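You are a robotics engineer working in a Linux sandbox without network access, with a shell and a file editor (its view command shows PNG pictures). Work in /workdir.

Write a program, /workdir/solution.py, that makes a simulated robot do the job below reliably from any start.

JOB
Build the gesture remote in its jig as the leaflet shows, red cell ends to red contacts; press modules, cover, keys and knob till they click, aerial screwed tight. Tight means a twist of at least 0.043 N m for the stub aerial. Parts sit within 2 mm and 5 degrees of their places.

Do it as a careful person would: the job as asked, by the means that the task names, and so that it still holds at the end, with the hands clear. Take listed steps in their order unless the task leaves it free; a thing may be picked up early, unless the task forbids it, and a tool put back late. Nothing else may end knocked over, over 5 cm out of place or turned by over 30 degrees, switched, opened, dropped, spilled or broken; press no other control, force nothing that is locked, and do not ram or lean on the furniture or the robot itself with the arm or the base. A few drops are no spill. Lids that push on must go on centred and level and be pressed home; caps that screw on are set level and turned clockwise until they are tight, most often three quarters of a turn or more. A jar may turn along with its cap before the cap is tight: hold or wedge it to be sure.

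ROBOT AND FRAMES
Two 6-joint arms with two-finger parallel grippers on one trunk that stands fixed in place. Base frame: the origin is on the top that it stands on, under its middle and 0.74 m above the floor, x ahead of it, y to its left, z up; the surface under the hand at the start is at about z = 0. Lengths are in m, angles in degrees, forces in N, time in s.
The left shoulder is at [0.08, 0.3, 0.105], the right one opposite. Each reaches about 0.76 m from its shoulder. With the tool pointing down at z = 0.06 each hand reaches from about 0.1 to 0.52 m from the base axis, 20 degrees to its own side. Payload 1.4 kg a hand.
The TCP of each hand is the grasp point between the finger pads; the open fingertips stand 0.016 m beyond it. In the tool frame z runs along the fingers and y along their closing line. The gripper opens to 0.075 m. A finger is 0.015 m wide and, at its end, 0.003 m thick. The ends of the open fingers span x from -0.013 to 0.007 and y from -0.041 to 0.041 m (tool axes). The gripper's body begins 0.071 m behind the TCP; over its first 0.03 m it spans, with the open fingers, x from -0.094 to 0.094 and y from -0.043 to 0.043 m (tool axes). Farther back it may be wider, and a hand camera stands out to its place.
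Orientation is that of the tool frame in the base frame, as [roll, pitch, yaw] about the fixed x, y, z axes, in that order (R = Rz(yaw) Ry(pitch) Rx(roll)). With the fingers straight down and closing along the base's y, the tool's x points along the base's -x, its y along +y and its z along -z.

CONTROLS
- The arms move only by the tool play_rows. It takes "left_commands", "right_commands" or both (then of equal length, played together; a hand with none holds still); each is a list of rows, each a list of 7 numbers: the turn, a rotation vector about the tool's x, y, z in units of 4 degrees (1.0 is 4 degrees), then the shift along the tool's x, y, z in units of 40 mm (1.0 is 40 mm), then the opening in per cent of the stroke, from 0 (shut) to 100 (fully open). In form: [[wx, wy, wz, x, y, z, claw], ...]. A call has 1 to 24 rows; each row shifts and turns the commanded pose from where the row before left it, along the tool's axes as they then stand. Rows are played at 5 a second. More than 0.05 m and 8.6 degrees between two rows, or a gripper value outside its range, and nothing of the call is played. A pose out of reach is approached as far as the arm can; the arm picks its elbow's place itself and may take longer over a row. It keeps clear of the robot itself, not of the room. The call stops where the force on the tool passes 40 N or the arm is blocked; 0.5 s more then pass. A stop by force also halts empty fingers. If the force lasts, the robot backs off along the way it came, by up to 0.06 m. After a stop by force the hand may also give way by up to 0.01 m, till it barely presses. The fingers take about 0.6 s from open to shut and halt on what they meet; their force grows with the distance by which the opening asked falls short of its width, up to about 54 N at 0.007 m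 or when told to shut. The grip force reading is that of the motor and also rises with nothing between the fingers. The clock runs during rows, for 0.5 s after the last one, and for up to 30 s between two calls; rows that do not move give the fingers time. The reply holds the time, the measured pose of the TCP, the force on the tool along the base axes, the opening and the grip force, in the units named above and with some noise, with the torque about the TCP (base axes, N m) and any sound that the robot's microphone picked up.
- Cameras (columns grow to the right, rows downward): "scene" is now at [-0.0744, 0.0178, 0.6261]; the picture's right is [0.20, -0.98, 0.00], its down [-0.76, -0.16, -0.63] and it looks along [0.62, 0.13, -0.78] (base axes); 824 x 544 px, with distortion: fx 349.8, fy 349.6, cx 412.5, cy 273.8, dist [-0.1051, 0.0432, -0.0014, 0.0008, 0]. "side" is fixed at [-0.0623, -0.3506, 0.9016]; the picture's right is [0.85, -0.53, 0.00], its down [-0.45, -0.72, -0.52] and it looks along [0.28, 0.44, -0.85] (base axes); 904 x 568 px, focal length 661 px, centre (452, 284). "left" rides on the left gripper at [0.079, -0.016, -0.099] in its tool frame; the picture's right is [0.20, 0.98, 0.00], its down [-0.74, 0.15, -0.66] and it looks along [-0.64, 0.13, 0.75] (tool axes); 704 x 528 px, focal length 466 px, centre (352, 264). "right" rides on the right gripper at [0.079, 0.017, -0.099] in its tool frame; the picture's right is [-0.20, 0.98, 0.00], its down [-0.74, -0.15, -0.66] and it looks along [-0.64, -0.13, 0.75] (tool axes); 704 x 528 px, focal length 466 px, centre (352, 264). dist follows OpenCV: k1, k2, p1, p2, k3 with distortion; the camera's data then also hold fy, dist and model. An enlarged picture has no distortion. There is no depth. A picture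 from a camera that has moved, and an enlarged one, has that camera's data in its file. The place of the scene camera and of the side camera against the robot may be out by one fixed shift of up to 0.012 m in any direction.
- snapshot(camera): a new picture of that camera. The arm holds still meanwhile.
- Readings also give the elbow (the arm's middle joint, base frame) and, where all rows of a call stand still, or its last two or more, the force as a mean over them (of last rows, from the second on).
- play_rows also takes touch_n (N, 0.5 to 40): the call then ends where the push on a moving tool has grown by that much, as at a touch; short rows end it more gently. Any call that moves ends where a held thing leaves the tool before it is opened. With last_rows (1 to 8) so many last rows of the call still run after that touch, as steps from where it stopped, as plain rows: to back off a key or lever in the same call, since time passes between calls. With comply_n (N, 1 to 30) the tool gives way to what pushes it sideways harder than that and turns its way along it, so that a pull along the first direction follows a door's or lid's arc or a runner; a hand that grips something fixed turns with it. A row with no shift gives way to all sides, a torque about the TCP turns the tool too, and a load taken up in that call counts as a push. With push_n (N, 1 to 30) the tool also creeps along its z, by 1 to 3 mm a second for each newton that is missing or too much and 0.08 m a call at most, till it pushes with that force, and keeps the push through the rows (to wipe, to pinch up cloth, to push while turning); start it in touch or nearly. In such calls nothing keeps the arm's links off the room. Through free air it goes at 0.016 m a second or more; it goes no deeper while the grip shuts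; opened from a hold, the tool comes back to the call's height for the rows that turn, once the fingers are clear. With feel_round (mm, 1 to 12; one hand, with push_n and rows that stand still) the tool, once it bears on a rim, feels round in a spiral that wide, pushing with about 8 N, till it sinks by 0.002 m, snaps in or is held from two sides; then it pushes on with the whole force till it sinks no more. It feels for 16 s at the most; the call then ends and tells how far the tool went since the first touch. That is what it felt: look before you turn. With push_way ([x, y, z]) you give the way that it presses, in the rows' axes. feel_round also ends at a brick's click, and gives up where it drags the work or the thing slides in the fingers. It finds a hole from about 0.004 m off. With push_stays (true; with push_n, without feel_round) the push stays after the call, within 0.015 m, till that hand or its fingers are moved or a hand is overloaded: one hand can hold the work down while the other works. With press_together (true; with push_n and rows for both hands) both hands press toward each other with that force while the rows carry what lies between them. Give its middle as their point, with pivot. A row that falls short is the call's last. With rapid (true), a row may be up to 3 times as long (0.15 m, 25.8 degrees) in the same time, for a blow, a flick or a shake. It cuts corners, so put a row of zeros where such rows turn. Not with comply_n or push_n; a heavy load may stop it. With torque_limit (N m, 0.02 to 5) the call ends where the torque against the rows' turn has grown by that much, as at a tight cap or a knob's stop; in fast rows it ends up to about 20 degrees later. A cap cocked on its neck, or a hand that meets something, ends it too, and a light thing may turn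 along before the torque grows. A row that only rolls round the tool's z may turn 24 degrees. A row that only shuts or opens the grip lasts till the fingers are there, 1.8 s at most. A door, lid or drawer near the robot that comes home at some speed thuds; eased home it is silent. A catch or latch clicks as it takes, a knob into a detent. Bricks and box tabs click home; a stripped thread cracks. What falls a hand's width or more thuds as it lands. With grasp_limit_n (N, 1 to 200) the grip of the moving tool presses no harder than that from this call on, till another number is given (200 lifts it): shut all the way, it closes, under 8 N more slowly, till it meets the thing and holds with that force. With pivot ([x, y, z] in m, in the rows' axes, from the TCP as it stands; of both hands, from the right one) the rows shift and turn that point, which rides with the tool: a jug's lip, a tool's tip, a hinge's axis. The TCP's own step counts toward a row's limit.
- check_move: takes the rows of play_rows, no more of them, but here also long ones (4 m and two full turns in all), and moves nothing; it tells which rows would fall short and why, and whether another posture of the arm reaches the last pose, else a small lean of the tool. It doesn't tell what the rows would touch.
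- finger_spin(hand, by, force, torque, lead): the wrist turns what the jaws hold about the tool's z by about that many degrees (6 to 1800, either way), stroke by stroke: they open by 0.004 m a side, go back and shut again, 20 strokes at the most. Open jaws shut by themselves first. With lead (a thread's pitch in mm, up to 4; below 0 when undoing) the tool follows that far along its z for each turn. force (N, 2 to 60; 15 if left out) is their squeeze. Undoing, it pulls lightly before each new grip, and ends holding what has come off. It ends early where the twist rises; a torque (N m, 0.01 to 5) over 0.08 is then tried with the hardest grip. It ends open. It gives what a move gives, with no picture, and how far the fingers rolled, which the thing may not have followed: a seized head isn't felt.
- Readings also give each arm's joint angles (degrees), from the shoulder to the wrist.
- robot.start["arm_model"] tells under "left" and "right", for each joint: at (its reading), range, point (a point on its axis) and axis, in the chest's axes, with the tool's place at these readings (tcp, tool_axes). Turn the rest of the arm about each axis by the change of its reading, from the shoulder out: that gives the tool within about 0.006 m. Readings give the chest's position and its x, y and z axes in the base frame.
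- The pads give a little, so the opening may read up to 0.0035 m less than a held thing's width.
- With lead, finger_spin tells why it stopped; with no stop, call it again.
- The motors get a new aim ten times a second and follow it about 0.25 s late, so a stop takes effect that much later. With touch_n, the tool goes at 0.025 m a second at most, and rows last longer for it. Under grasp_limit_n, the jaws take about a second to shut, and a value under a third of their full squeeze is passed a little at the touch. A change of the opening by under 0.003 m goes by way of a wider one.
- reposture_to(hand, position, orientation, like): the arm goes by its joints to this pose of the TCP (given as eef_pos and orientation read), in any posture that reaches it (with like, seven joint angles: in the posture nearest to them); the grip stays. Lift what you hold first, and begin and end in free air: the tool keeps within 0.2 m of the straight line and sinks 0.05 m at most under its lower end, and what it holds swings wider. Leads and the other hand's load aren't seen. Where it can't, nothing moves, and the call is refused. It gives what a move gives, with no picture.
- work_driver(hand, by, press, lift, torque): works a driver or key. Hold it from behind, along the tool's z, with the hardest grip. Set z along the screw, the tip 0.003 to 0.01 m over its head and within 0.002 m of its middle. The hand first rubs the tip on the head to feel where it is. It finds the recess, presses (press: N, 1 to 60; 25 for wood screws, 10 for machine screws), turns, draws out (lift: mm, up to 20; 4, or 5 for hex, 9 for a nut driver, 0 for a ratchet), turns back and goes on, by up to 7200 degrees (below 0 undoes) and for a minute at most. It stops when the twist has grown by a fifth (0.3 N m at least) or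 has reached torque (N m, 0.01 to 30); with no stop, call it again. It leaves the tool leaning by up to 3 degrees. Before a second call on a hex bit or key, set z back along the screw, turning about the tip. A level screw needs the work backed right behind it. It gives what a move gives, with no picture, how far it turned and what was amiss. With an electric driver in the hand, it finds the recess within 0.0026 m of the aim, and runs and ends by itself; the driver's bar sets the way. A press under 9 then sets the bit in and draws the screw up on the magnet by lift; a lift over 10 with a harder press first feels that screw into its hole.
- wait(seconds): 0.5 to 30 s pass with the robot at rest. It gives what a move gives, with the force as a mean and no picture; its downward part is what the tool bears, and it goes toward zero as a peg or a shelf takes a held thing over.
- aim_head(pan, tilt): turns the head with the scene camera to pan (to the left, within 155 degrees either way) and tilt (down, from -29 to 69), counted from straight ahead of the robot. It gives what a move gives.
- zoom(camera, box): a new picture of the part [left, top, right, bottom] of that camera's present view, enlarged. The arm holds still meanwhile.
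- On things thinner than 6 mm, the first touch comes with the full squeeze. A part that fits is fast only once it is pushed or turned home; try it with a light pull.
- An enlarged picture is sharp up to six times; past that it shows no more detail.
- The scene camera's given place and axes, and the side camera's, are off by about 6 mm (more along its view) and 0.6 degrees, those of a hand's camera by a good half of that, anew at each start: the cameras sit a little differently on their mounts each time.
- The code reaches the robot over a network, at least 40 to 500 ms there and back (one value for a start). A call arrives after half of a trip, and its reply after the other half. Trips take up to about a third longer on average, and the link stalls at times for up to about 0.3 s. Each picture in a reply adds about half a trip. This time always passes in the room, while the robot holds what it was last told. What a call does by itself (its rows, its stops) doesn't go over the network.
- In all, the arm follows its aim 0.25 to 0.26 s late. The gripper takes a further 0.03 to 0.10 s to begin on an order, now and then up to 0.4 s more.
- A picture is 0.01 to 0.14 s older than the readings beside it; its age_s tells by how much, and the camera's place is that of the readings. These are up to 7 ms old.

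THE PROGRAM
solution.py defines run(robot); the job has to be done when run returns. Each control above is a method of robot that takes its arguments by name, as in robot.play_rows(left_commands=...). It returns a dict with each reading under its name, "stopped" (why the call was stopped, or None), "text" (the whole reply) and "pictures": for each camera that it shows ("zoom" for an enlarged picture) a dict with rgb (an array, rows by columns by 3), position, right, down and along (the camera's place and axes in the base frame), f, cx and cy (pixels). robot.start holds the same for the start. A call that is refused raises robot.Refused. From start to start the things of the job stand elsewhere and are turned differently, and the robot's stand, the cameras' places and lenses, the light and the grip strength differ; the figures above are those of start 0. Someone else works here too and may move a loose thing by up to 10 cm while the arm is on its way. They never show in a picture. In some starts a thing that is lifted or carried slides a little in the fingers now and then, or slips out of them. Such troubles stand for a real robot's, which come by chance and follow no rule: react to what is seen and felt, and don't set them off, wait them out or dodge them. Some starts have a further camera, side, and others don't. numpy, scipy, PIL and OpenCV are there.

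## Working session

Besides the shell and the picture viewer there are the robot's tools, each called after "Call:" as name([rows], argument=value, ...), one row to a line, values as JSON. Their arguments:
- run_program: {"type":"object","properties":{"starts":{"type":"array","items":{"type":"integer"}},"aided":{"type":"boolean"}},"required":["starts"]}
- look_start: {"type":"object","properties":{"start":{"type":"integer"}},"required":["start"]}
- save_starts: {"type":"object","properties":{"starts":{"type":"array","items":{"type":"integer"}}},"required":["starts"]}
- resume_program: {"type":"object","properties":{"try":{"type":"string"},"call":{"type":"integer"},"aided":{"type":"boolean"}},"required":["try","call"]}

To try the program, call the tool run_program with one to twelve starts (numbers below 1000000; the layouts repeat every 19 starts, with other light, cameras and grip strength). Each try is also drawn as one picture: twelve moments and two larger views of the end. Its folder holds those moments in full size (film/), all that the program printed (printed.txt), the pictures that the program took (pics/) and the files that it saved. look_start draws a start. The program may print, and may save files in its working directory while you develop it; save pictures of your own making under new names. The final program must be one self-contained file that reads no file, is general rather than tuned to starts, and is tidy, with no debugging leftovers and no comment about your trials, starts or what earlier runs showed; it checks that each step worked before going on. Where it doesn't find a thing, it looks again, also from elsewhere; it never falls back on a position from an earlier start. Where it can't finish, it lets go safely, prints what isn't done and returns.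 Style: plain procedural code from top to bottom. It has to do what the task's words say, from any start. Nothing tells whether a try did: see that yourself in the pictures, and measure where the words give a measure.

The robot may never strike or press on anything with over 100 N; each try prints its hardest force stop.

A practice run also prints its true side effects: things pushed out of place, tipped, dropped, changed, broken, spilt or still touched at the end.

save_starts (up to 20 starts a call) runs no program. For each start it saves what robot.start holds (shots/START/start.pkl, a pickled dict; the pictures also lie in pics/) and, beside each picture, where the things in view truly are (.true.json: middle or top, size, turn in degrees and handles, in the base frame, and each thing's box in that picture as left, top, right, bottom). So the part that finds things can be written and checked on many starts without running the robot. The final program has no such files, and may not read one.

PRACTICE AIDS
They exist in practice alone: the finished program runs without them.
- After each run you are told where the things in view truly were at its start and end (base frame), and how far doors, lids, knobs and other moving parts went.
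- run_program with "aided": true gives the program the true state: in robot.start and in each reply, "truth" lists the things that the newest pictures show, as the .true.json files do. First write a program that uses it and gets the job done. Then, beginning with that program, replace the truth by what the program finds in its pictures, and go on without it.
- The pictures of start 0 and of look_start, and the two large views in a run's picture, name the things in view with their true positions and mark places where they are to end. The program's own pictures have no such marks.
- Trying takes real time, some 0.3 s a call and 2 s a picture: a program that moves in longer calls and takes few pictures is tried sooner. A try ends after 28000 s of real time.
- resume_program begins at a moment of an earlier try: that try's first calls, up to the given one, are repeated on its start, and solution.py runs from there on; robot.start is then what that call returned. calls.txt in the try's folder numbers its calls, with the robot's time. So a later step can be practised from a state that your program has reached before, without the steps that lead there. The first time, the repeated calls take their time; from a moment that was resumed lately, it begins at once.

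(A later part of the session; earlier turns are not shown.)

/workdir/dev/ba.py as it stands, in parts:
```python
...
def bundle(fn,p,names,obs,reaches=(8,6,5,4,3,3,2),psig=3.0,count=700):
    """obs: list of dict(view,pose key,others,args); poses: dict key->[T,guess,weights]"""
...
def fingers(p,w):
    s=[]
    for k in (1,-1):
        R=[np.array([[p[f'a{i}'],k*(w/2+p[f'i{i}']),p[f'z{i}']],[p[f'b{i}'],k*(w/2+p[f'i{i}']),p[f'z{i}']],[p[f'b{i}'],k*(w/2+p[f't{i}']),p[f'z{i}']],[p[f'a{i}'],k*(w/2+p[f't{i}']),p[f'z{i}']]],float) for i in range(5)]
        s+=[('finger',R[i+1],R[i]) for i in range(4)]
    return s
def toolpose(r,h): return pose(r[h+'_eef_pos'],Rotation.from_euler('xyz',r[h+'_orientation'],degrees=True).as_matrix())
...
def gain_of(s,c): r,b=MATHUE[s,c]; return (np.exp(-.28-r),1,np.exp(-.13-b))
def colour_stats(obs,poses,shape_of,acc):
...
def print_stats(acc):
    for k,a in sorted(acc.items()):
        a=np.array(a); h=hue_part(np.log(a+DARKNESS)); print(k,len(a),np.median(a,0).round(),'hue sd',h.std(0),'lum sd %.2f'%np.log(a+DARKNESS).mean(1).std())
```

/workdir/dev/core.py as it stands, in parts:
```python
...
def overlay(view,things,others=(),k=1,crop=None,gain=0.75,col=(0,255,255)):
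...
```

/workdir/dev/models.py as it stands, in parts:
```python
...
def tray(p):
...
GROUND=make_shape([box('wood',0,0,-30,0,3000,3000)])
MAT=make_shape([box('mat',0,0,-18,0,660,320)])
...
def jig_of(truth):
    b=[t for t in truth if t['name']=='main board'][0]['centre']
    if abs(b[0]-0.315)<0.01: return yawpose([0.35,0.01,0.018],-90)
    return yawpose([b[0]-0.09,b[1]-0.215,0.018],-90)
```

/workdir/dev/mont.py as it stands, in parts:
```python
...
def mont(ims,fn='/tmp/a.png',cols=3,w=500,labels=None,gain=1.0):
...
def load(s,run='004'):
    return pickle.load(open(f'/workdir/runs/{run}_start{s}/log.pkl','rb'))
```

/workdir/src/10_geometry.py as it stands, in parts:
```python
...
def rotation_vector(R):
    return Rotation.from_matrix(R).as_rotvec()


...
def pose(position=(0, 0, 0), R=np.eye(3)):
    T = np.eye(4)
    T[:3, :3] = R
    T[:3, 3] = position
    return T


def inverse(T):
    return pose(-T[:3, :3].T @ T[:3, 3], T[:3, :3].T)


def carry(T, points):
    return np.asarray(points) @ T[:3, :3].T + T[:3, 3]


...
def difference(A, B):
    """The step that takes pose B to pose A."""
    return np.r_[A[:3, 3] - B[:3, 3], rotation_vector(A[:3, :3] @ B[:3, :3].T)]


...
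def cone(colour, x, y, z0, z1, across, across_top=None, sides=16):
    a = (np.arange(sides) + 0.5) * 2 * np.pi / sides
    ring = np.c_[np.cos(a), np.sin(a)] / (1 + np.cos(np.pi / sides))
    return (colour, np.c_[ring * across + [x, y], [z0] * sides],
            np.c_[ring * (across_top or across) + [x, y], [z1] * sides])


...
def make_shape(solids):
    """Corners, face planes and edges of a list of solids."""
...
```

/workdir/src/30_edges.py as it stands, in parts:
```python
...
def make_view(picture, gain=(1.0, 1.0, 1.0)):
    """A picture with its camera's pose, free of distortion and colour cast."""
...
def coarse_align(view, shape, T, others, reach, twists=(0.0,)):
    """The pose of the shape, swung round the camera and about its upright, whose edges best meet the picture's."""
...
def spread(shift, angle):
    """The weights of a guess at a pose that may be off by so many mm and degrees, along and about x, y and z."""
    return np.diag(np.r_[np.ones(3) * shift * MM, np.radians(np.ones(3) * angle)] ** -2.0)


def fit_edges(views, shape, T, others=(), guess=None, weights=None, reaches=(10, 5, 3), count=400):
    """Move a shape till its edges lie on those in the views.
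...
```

View /tmp/a.png

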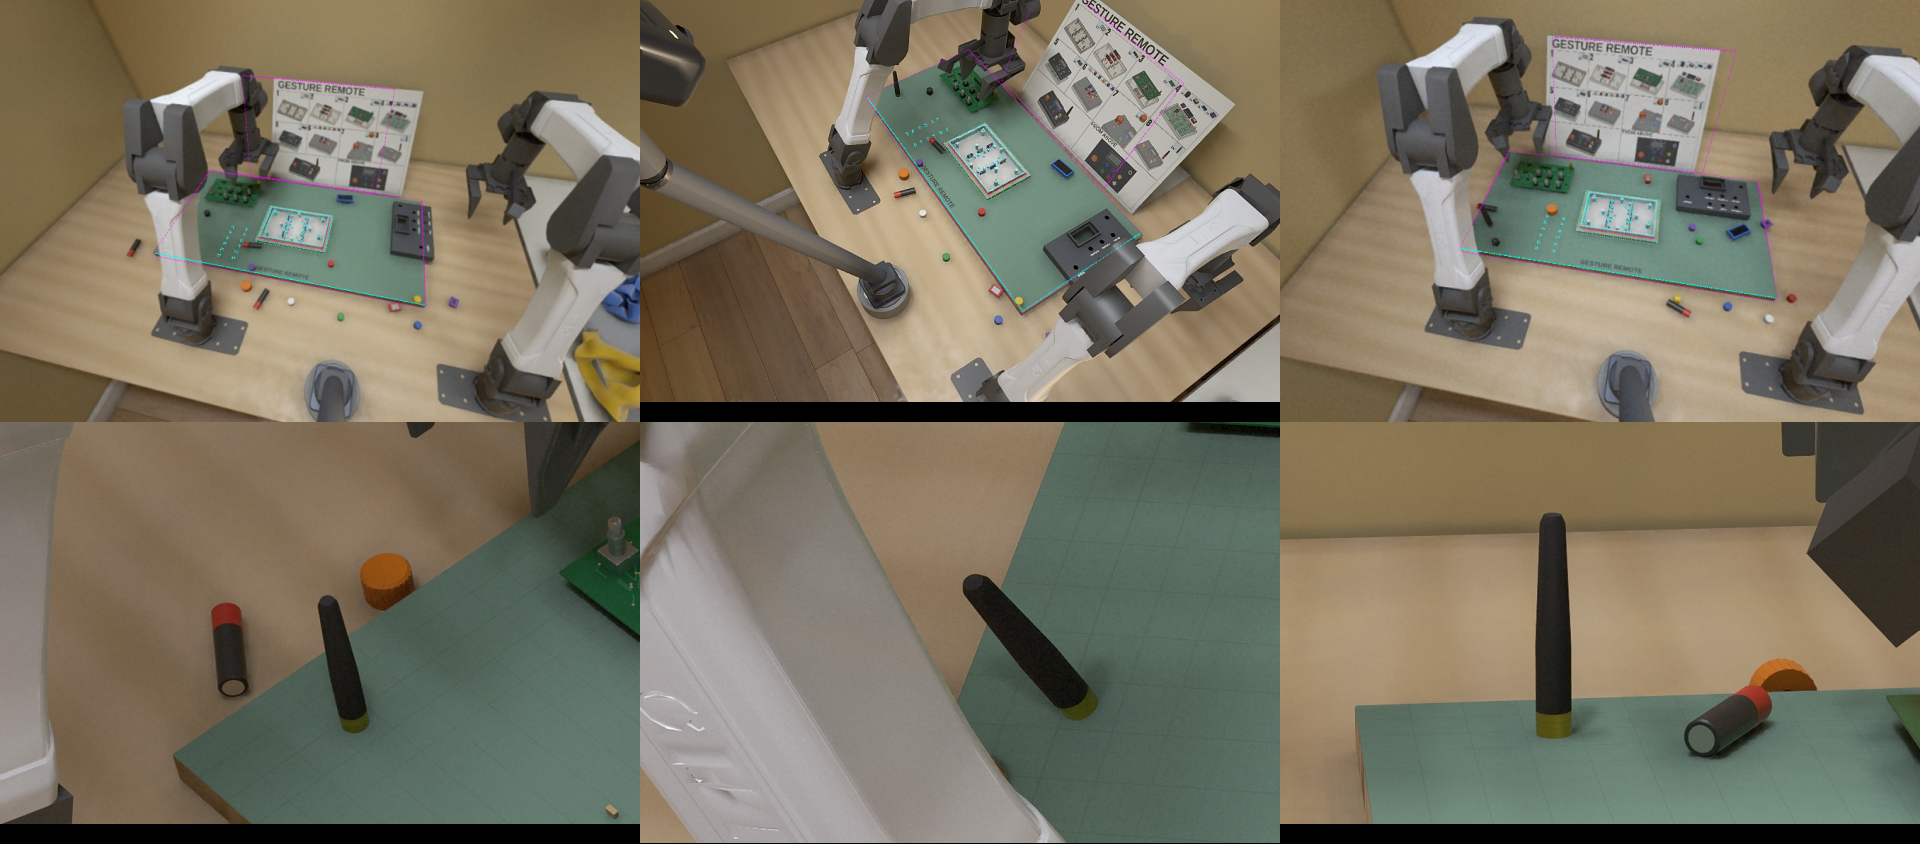

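```bash
cd /workdir; cat > dev/t11.py <<'E'
from ba import *
P=pickle.load(open('dev/P.pkl','rb'))
COLOURS.update(mat=(92,121,105),wood=(160,125,98),rim=(110,85,55),jig=(174,149,110),tray=(177,176,175),brass=(125,105,30),black=(35,33,33),finger=(50,49,46))
def aer(p):
    g=type('G',(),p)
    return [cone('brass',0,0,0,g.z1,g.d0,sides=24),cone('black',0,0,g.z1,g.z2,g.d1,sides=24),cone('black',0,0,g.z2,g.z3,g.d1,g.d2,sides=24),cone('black',0,0,g.z3,g.z4,g.d2,g.d3,sides=24)]
p=dict(z1=9,z2=32,z3=80,z4=82,d0=13,d1=13,d2=9,d3=6); obs=[];poses={}; sh=make_shape(aer(p)); tsh=make_shape(tray(P))
for s in (2,3,7,8):
    D=load(s); J=jig_of(D['start']['truth'])
    for l in D['log']:
        if l['tag']=='aerial':
            v=V(l,gain_of(s,l['cam'])); t=[x for x in D['log'] if x['tag']=='tray' and x['cam']==l['cam']][0]; tv=V(t,gain_of(s,l['cam']))
            T=coarse_align(tv,tsh,J,[(MAT,J)],90,(-1,0,1)); T,sc,_=fit_edges([tv],tsh,T,[(MAT,J)],weights=spread(8,1),reaches=(10,6,4,3)); v['T']=J@inverse(T)@v['T']
            G=J@pose([-.29,-.075,0]); oth=[(make_shape([box('mat',0,15,-18,0,680,320)]),J),(GROUND,np.eye(4))]
            T=coarse_align(v,sh,G,oth,30); T,sc,_=fit_edges([v],sh,T,oth,guess=G,weights=spread([5,5,.3],.3),reaches=(10,6,4)); print(s,l['cam'],round(sc,2),carry(inverse(J),T[:3,3])*1000)
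            if sc>.4: poses[s,l['cam']]=[T,G,spread([3,3,.3],.3)]; obs.append(dict(view=v,key=(s,l['cam']),others=oth))
p=bundle(aer,p,list(p),(obs,poses),reaches=(12,10,8,6,5,4,3,2),psig=4); sh=make_shape(aer(p)); acc={}; colour_stats(obs,poses,lambda o:sh,acc); print_stats(acc)
ims=[overlay(o['view'],[(sh,poses[o['key']][0])],crop=1.1) for o in obs[:4]]
# fingers
p=pickle.load(open('dev/fing.pkl','rb')); obs=[];poses={}
def W(T,v):
    c=v['T'][:3,3]-T[:3,3]; A=np.eye(6); A[:3,3:]=-np.array([[0,-c[2],c[1]],[c[2],0,-c[0]],[-c[1],c[0],0]]); return A.T@spread(2.2,.3)@A
def add(key,v,T,w):
    v['T']=inverse(T)@v['T']; I=np.eye(4); sh=make_shape(fingers(p,w))
    if key not in poses:
        X=coarse_align(v,sh,I,[],20); X,sc,_=fit_edges([v],sh,X,guess=I,weights=W(I,v)); poses[key]=[X,I,W(I,v)]
    obs.append(dict(view=v,key=key,others=[],args=(w,)))
for s in range(19):
    st=pickle.load(open(f'shots/{s}/start.pkl','rb'))
    for h in('left','right'): add((s,h),make_view(st['pictures'][h],(.95,1,1.12)),toolpose(st,h),75)
for s in (2,3,7,8):
    for l in load(s)['log']:
        if l['tag'] in('fingers20','fingers0'): h=l['cam']; add((s,h),V(l,gain_of(s,h)),toolpose(l['r'],h),round(l['r'][h+'_grip_width']*1000,1))
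names=[k for k in p if k not in('z1','z2','z3')]
for it in range(2):
    p=bundle(fingers,p,names,(obs,poses),reaches=(5,4,3,3,2),psig=2,count=300)
    d=np.array([difference(poses[k][0],np.eye(4)) for k in poses])*[1000,1000,1000,57,57,57]
    for h in(0,1): print(d[h::2].mean(0),d[h::2].std(0))
pickle.dump(p,open('dev/fing2.pkl','wb'))
for k in poses:
    if k[0] in(2,3,7,8): print(k,-difference(poses[k][0],np.eye(4))*[1000,1000,1000,57,57,57])
for o in (obs[2],obs[5],obs[-1],obs[-2]):
    v=o['view']; im=overlay(v,[(make_shape(fingers(p,*o['args'])),poses[o['key']][0])],k=2,gain=.5); ims.append(im[250:850,400:1000])
mont(ims,cols=4,w=480)
E
python dev/t11.py
```

```text
2 scene 0.5 [-294.2   -74.81   -0.06]
2 side 0.61 [-294.48  -74.75   -0.05]
3 scene 0.58 [-294.09  -74.92   -0.08]
3 side 0.04 [-285.05  -81.06   -0.01]
7 scene 0.6 [-294.08  -74.85   -0.11]
7 side 0.46 [-295.19  -74.99    0.03]
8 scene 0.65 [-294.25  -74.97   -0.08]
8 side 0.5 [-296.36  -74.97   -0.01]
share 0.64 z1=9.02 z2=31.96(~0.8) z3=77.63(~0.4) z4=80.81 d0=12.74 d1=12.94 d2=9.16 d3=6.36
('black', 'side') 7 [18. 17. 14.] hue sd [0.03 0.01 0.02] lum sd 0.14
('black', 'top') 5 [31. 28. 28.] hue sd [0.02 0.01 0.02] lum sd 0.14
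('brass', 'side') 7 [45. 48. 10.] hue sd [0.05 0.01 0.06] lum sd 0.11
('mat', 'top') 7 [64. 84. 71.] hue sd [0. 0. 0.] lum sd 0.10
('wood', 'top') 7 [115.  93.  68.] hue sd [0.03 0.01 0.02] lum sd 0.18
share 0.28 z0=15.67(~0.4) z4=-57.58 a0=7.02(~0.4) a1=6.91(~0.3) a2=7.15(~0.3) a3=7.69(~0.3) a4=8.18(~0.3) b0=-4.14(~0.6) b1=-12.89(~0.5) b2=-26.86(~0.4) b3=-48.45(~0.5) b4=-74.65(~1.2) t0=1.90 t1=4.15 t2=6.32 t3=15.99 t4=25.09 i0=-0.04 i1=-0.15 i2=0.47 i3=1.92 i4=2.93
[ 0.23 -0.65 -0.95 -0.04 -0.09  0.04] [2.27 1.68 1.7  0.29 0.15 0.2 ]
[-0.23 -0.23 -0.58  0.21  0.03  0.03] [2.13 1.77 1.02 0.18 0.13 0.22]
share 0.28 z0=15.48(~0.4) z4=-57.50 a0=6.95(~0.4) a1=6.90(~0.3) a2=7.06(~0.3) a3=7.61(~0.3) a4=8.01(~0.3) b0=-4.00(~0.6) b1=-12.82(~0.5) b2=-26.95(~0.4) b3=-48.79(~0.4) b4=-72.86(~1.1) t0=2.00 t1=4.19 t2=6.41 t3=16.07 t4=25.30 i0=-0.07 i1=-0.14 i2=0.51 i3=2.02 i4=3.01
[ 0.23 -0.62 -0.97 -0.03 -0.09  0.05] [2.32 1.7  1.63 0.32 0.14 0.19]
[-0.24 -0.23 -0.53  0.18  0.05  0.02] [2.13 1.78 1.09 0.19 0.11 0.22]
(2, 'left') [-0.02  1.03 -1.13  0.06  0.1   0.27]
(2, 'right') [-0.22  0.71  1.16 -0.13 -0.16  0.04]
(3, 'left') [-0.82 -0.21  0.23  0.46 -0.02 -0.31]
(3, 'right') [ 2.74  0.39  1.54 -0.46  0.11  0.02]
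(7, 'left') [ 3.29 -1.05  1.54  0.58  0.03  0.25]
(7, 'right') [-0.78  1.15  1.44 -0.31 -0.09  0.07]
(8, 'left') [ 0.01 -1.05  1.91  0.08  0.16  0.37]
(8, 'right') [-1.74 -2.89  1.33 -0.02 -0.07  0.26]
```

View /tmp/a.png

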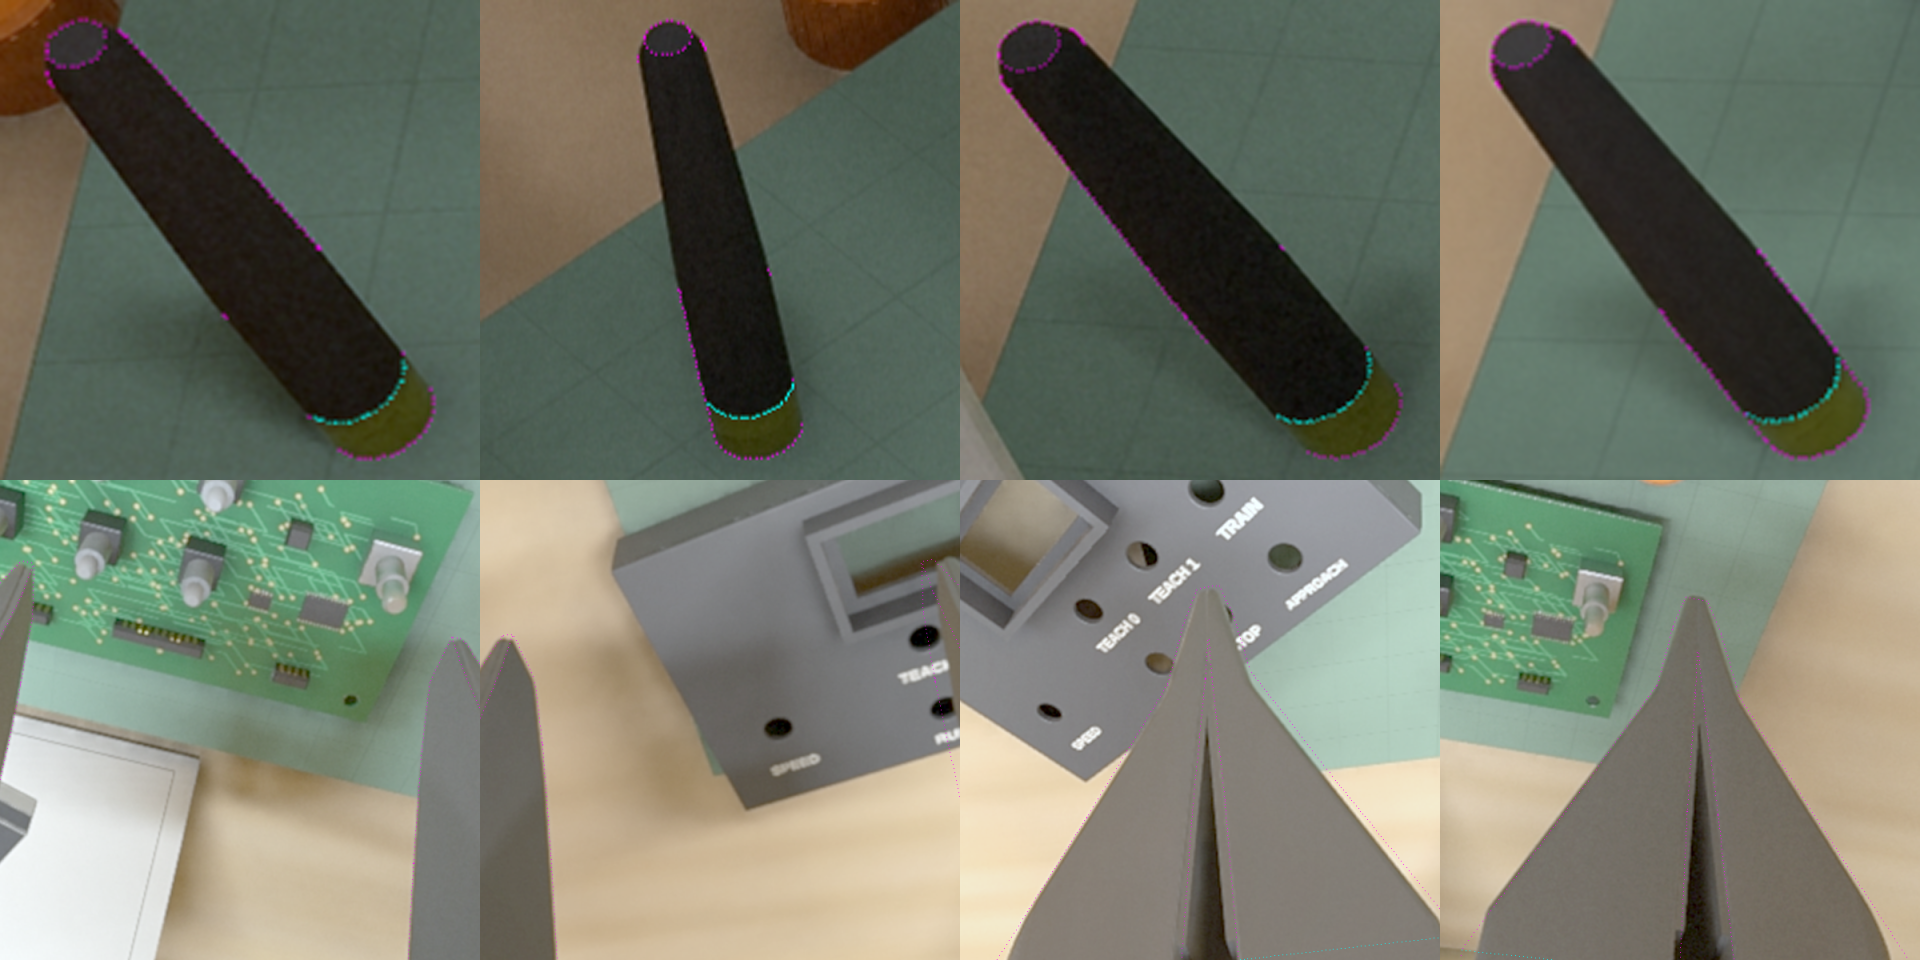

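```bash
cd /workdir
cat > dev/t8.py <<'E'
from ba import *
D=load(3); n=0
for l in D['log']:
    if l['cam']=='left' and n<16 and l['tag'] not in('tray',):
        v=V(l); M=inverse(toolpose(l['r'],'left'))@v['T']; n+=1
        print(l['tag'],round(l['pic']['f']),round(l['pic']['cx']),round(l['pic']['cy']),M[:3,3]*1000,np.degrees(rotation_vector(M[:3,:3])),l['pic'].get('age_s'))
print({k:v for k,v in l['pic'].items() if k!='rgb'}); print(l['r']['text']); print([k for k in l['r']])
print(D['start']['truth'][0])
E
python dev/t8.py
```

```text
fingers100 466 352 264 [ 79.11 -16.17 -99.37] [-34.32 -27.91  74.76] 0.109
fingers20 466 352 264 [ 78.45 -15.88 -99.5 ] [-34.29 -27.96  74.73] 0.105
fingers0 466 352 264 [ 78.68 -16.04 -99.3 ] [-34.32 -27.97  74.69] 0.101
main board 466 352 264 [ 79.06 -16.02 -99.4 ] [-34.31 -28.02  74.7 ] 0.114
main board 466 352 264 [ 78.57 -16.35 -99.4 ] [-34.26 -27.91  74.74] 0.097
main board 466 352 264 [ 78.64 -16.4  -99.18] [-34.41 -27.88  74.75] 0.104
screen module 466 352 264 [ 79.33 -16.06 -99.24] [-34.31 -28.    74.71] 0.114
screen module z 1395 332 671 [ 79.33 -16.06 -99.24] [-34.31 -28.    74.71] 0.124
screen module 466 352 264 [ 78.9  -16.22 -99.31] [-34.34 -27.97  74.65] 0.116
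screen module z 1395 356 665 [ 78.9  -16.22 -99.31] [-34.34 -27.97  74.65] 0.102
buzzer 466 352 264 [ 78.79 -16.23 -99.38] [-34.28 -27.9   74.77] 0.095
buzzer z 1397 361 645 [ 78.79 -16.23 -99.38] [-34.27 -27.91  74.78] 0.114
buzzer 466 352 264 [ 79.09 -16.48 -99.49] [-34.4  -27.94  74.73] 0.117
buzzer z 1397 373 684 [ 79.09 -16.48 -99.49] [-34.41 -27.94  74.73] 0.103
{'position': array([-0.07,  0.27,  1.02]), 'right': array([-0.67, -0.74,  0.  ]), 'down': array([-0.69,  0.62, -0.37]), 'along': array([ 0.27, -0.25, -0.93]), 'f': 2884.1, 'cx': 344.0, 'cy': 636.0, 'age_s': 0.1}
time: 164.5
left_eef_pos: [0.3602, 0.2995, 0.1401]
left_orientation: [179.7, 0.0, -179.4]
left_wrist_force: [-0.3, 0.2, 0.0]
left_mean force: [-0.1, -0.05, 0.04]
left_torque: [0.03, 0.01, 0.04]
left_grip_width: 0.0749
left_gripper_force: 0.2
left_joint angles: [0.2, 16.0, 0.0, 82.8, 81.1, 90.3, 0.7]
left_elbow: [0.1531, 0.3, 0.3591]
right_eef_pos: [0.271, -0.0491, 0.1306]
right_orientation: [179.9, 45.5, -134.6]
right_wrist_force: [0.2, -1.8, -3.4]
right_mean force: [0.63, -1.05, -3.19]
right_torque: [0.06, -0.04, 0.08]
right_grip_width: 0.0746
right_gripper_force: 0.0
right_joint angles: [51.5, -18.3, 0.0, 127.8, 25.2, 94.3, 4.3]
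right_elbow: [0.0209, -0.3489, 0.3561]
right joints allow a turn about the tool's z of: [120.0, -130.0]
chest position: [0.0, -0.0, 0.1052]
chest axes: [[1.0, 0.0, 0.0], [0.0, 1.0, 0.0], [0.0, 0.0, 1.0]]
head pan, tilt: [4.0, 60.8]
['stopped', 'text', 'time', 'left_eef_pos', 'left_orientation', 'left_wrist_force', 'left_mean force', 'left_torque', 'left_grip_width', 'left_gripper_force', 'left_joint angles', 'left_elbow', 'right_eef_pos', 'right_orientation', 'right_wrist_force', 'right_mean force', 'right_torque', 'right_grip_width', 'right_gripper_force', 'right_joint angles', 'right_elbow', "right joints allow a turn about the tool's z of", 'chest position', 'chest axes', 'head pan, tilt', 'truth']
{'name': 'red-tipped cell', 'centre': [0.101, 0.109, 0.007], 'size': [0.05, 0.014, 0.014], 'yaw': -17.0, 'tilt': 0, 'foot_top_z': [0.0, 0.014]}
```

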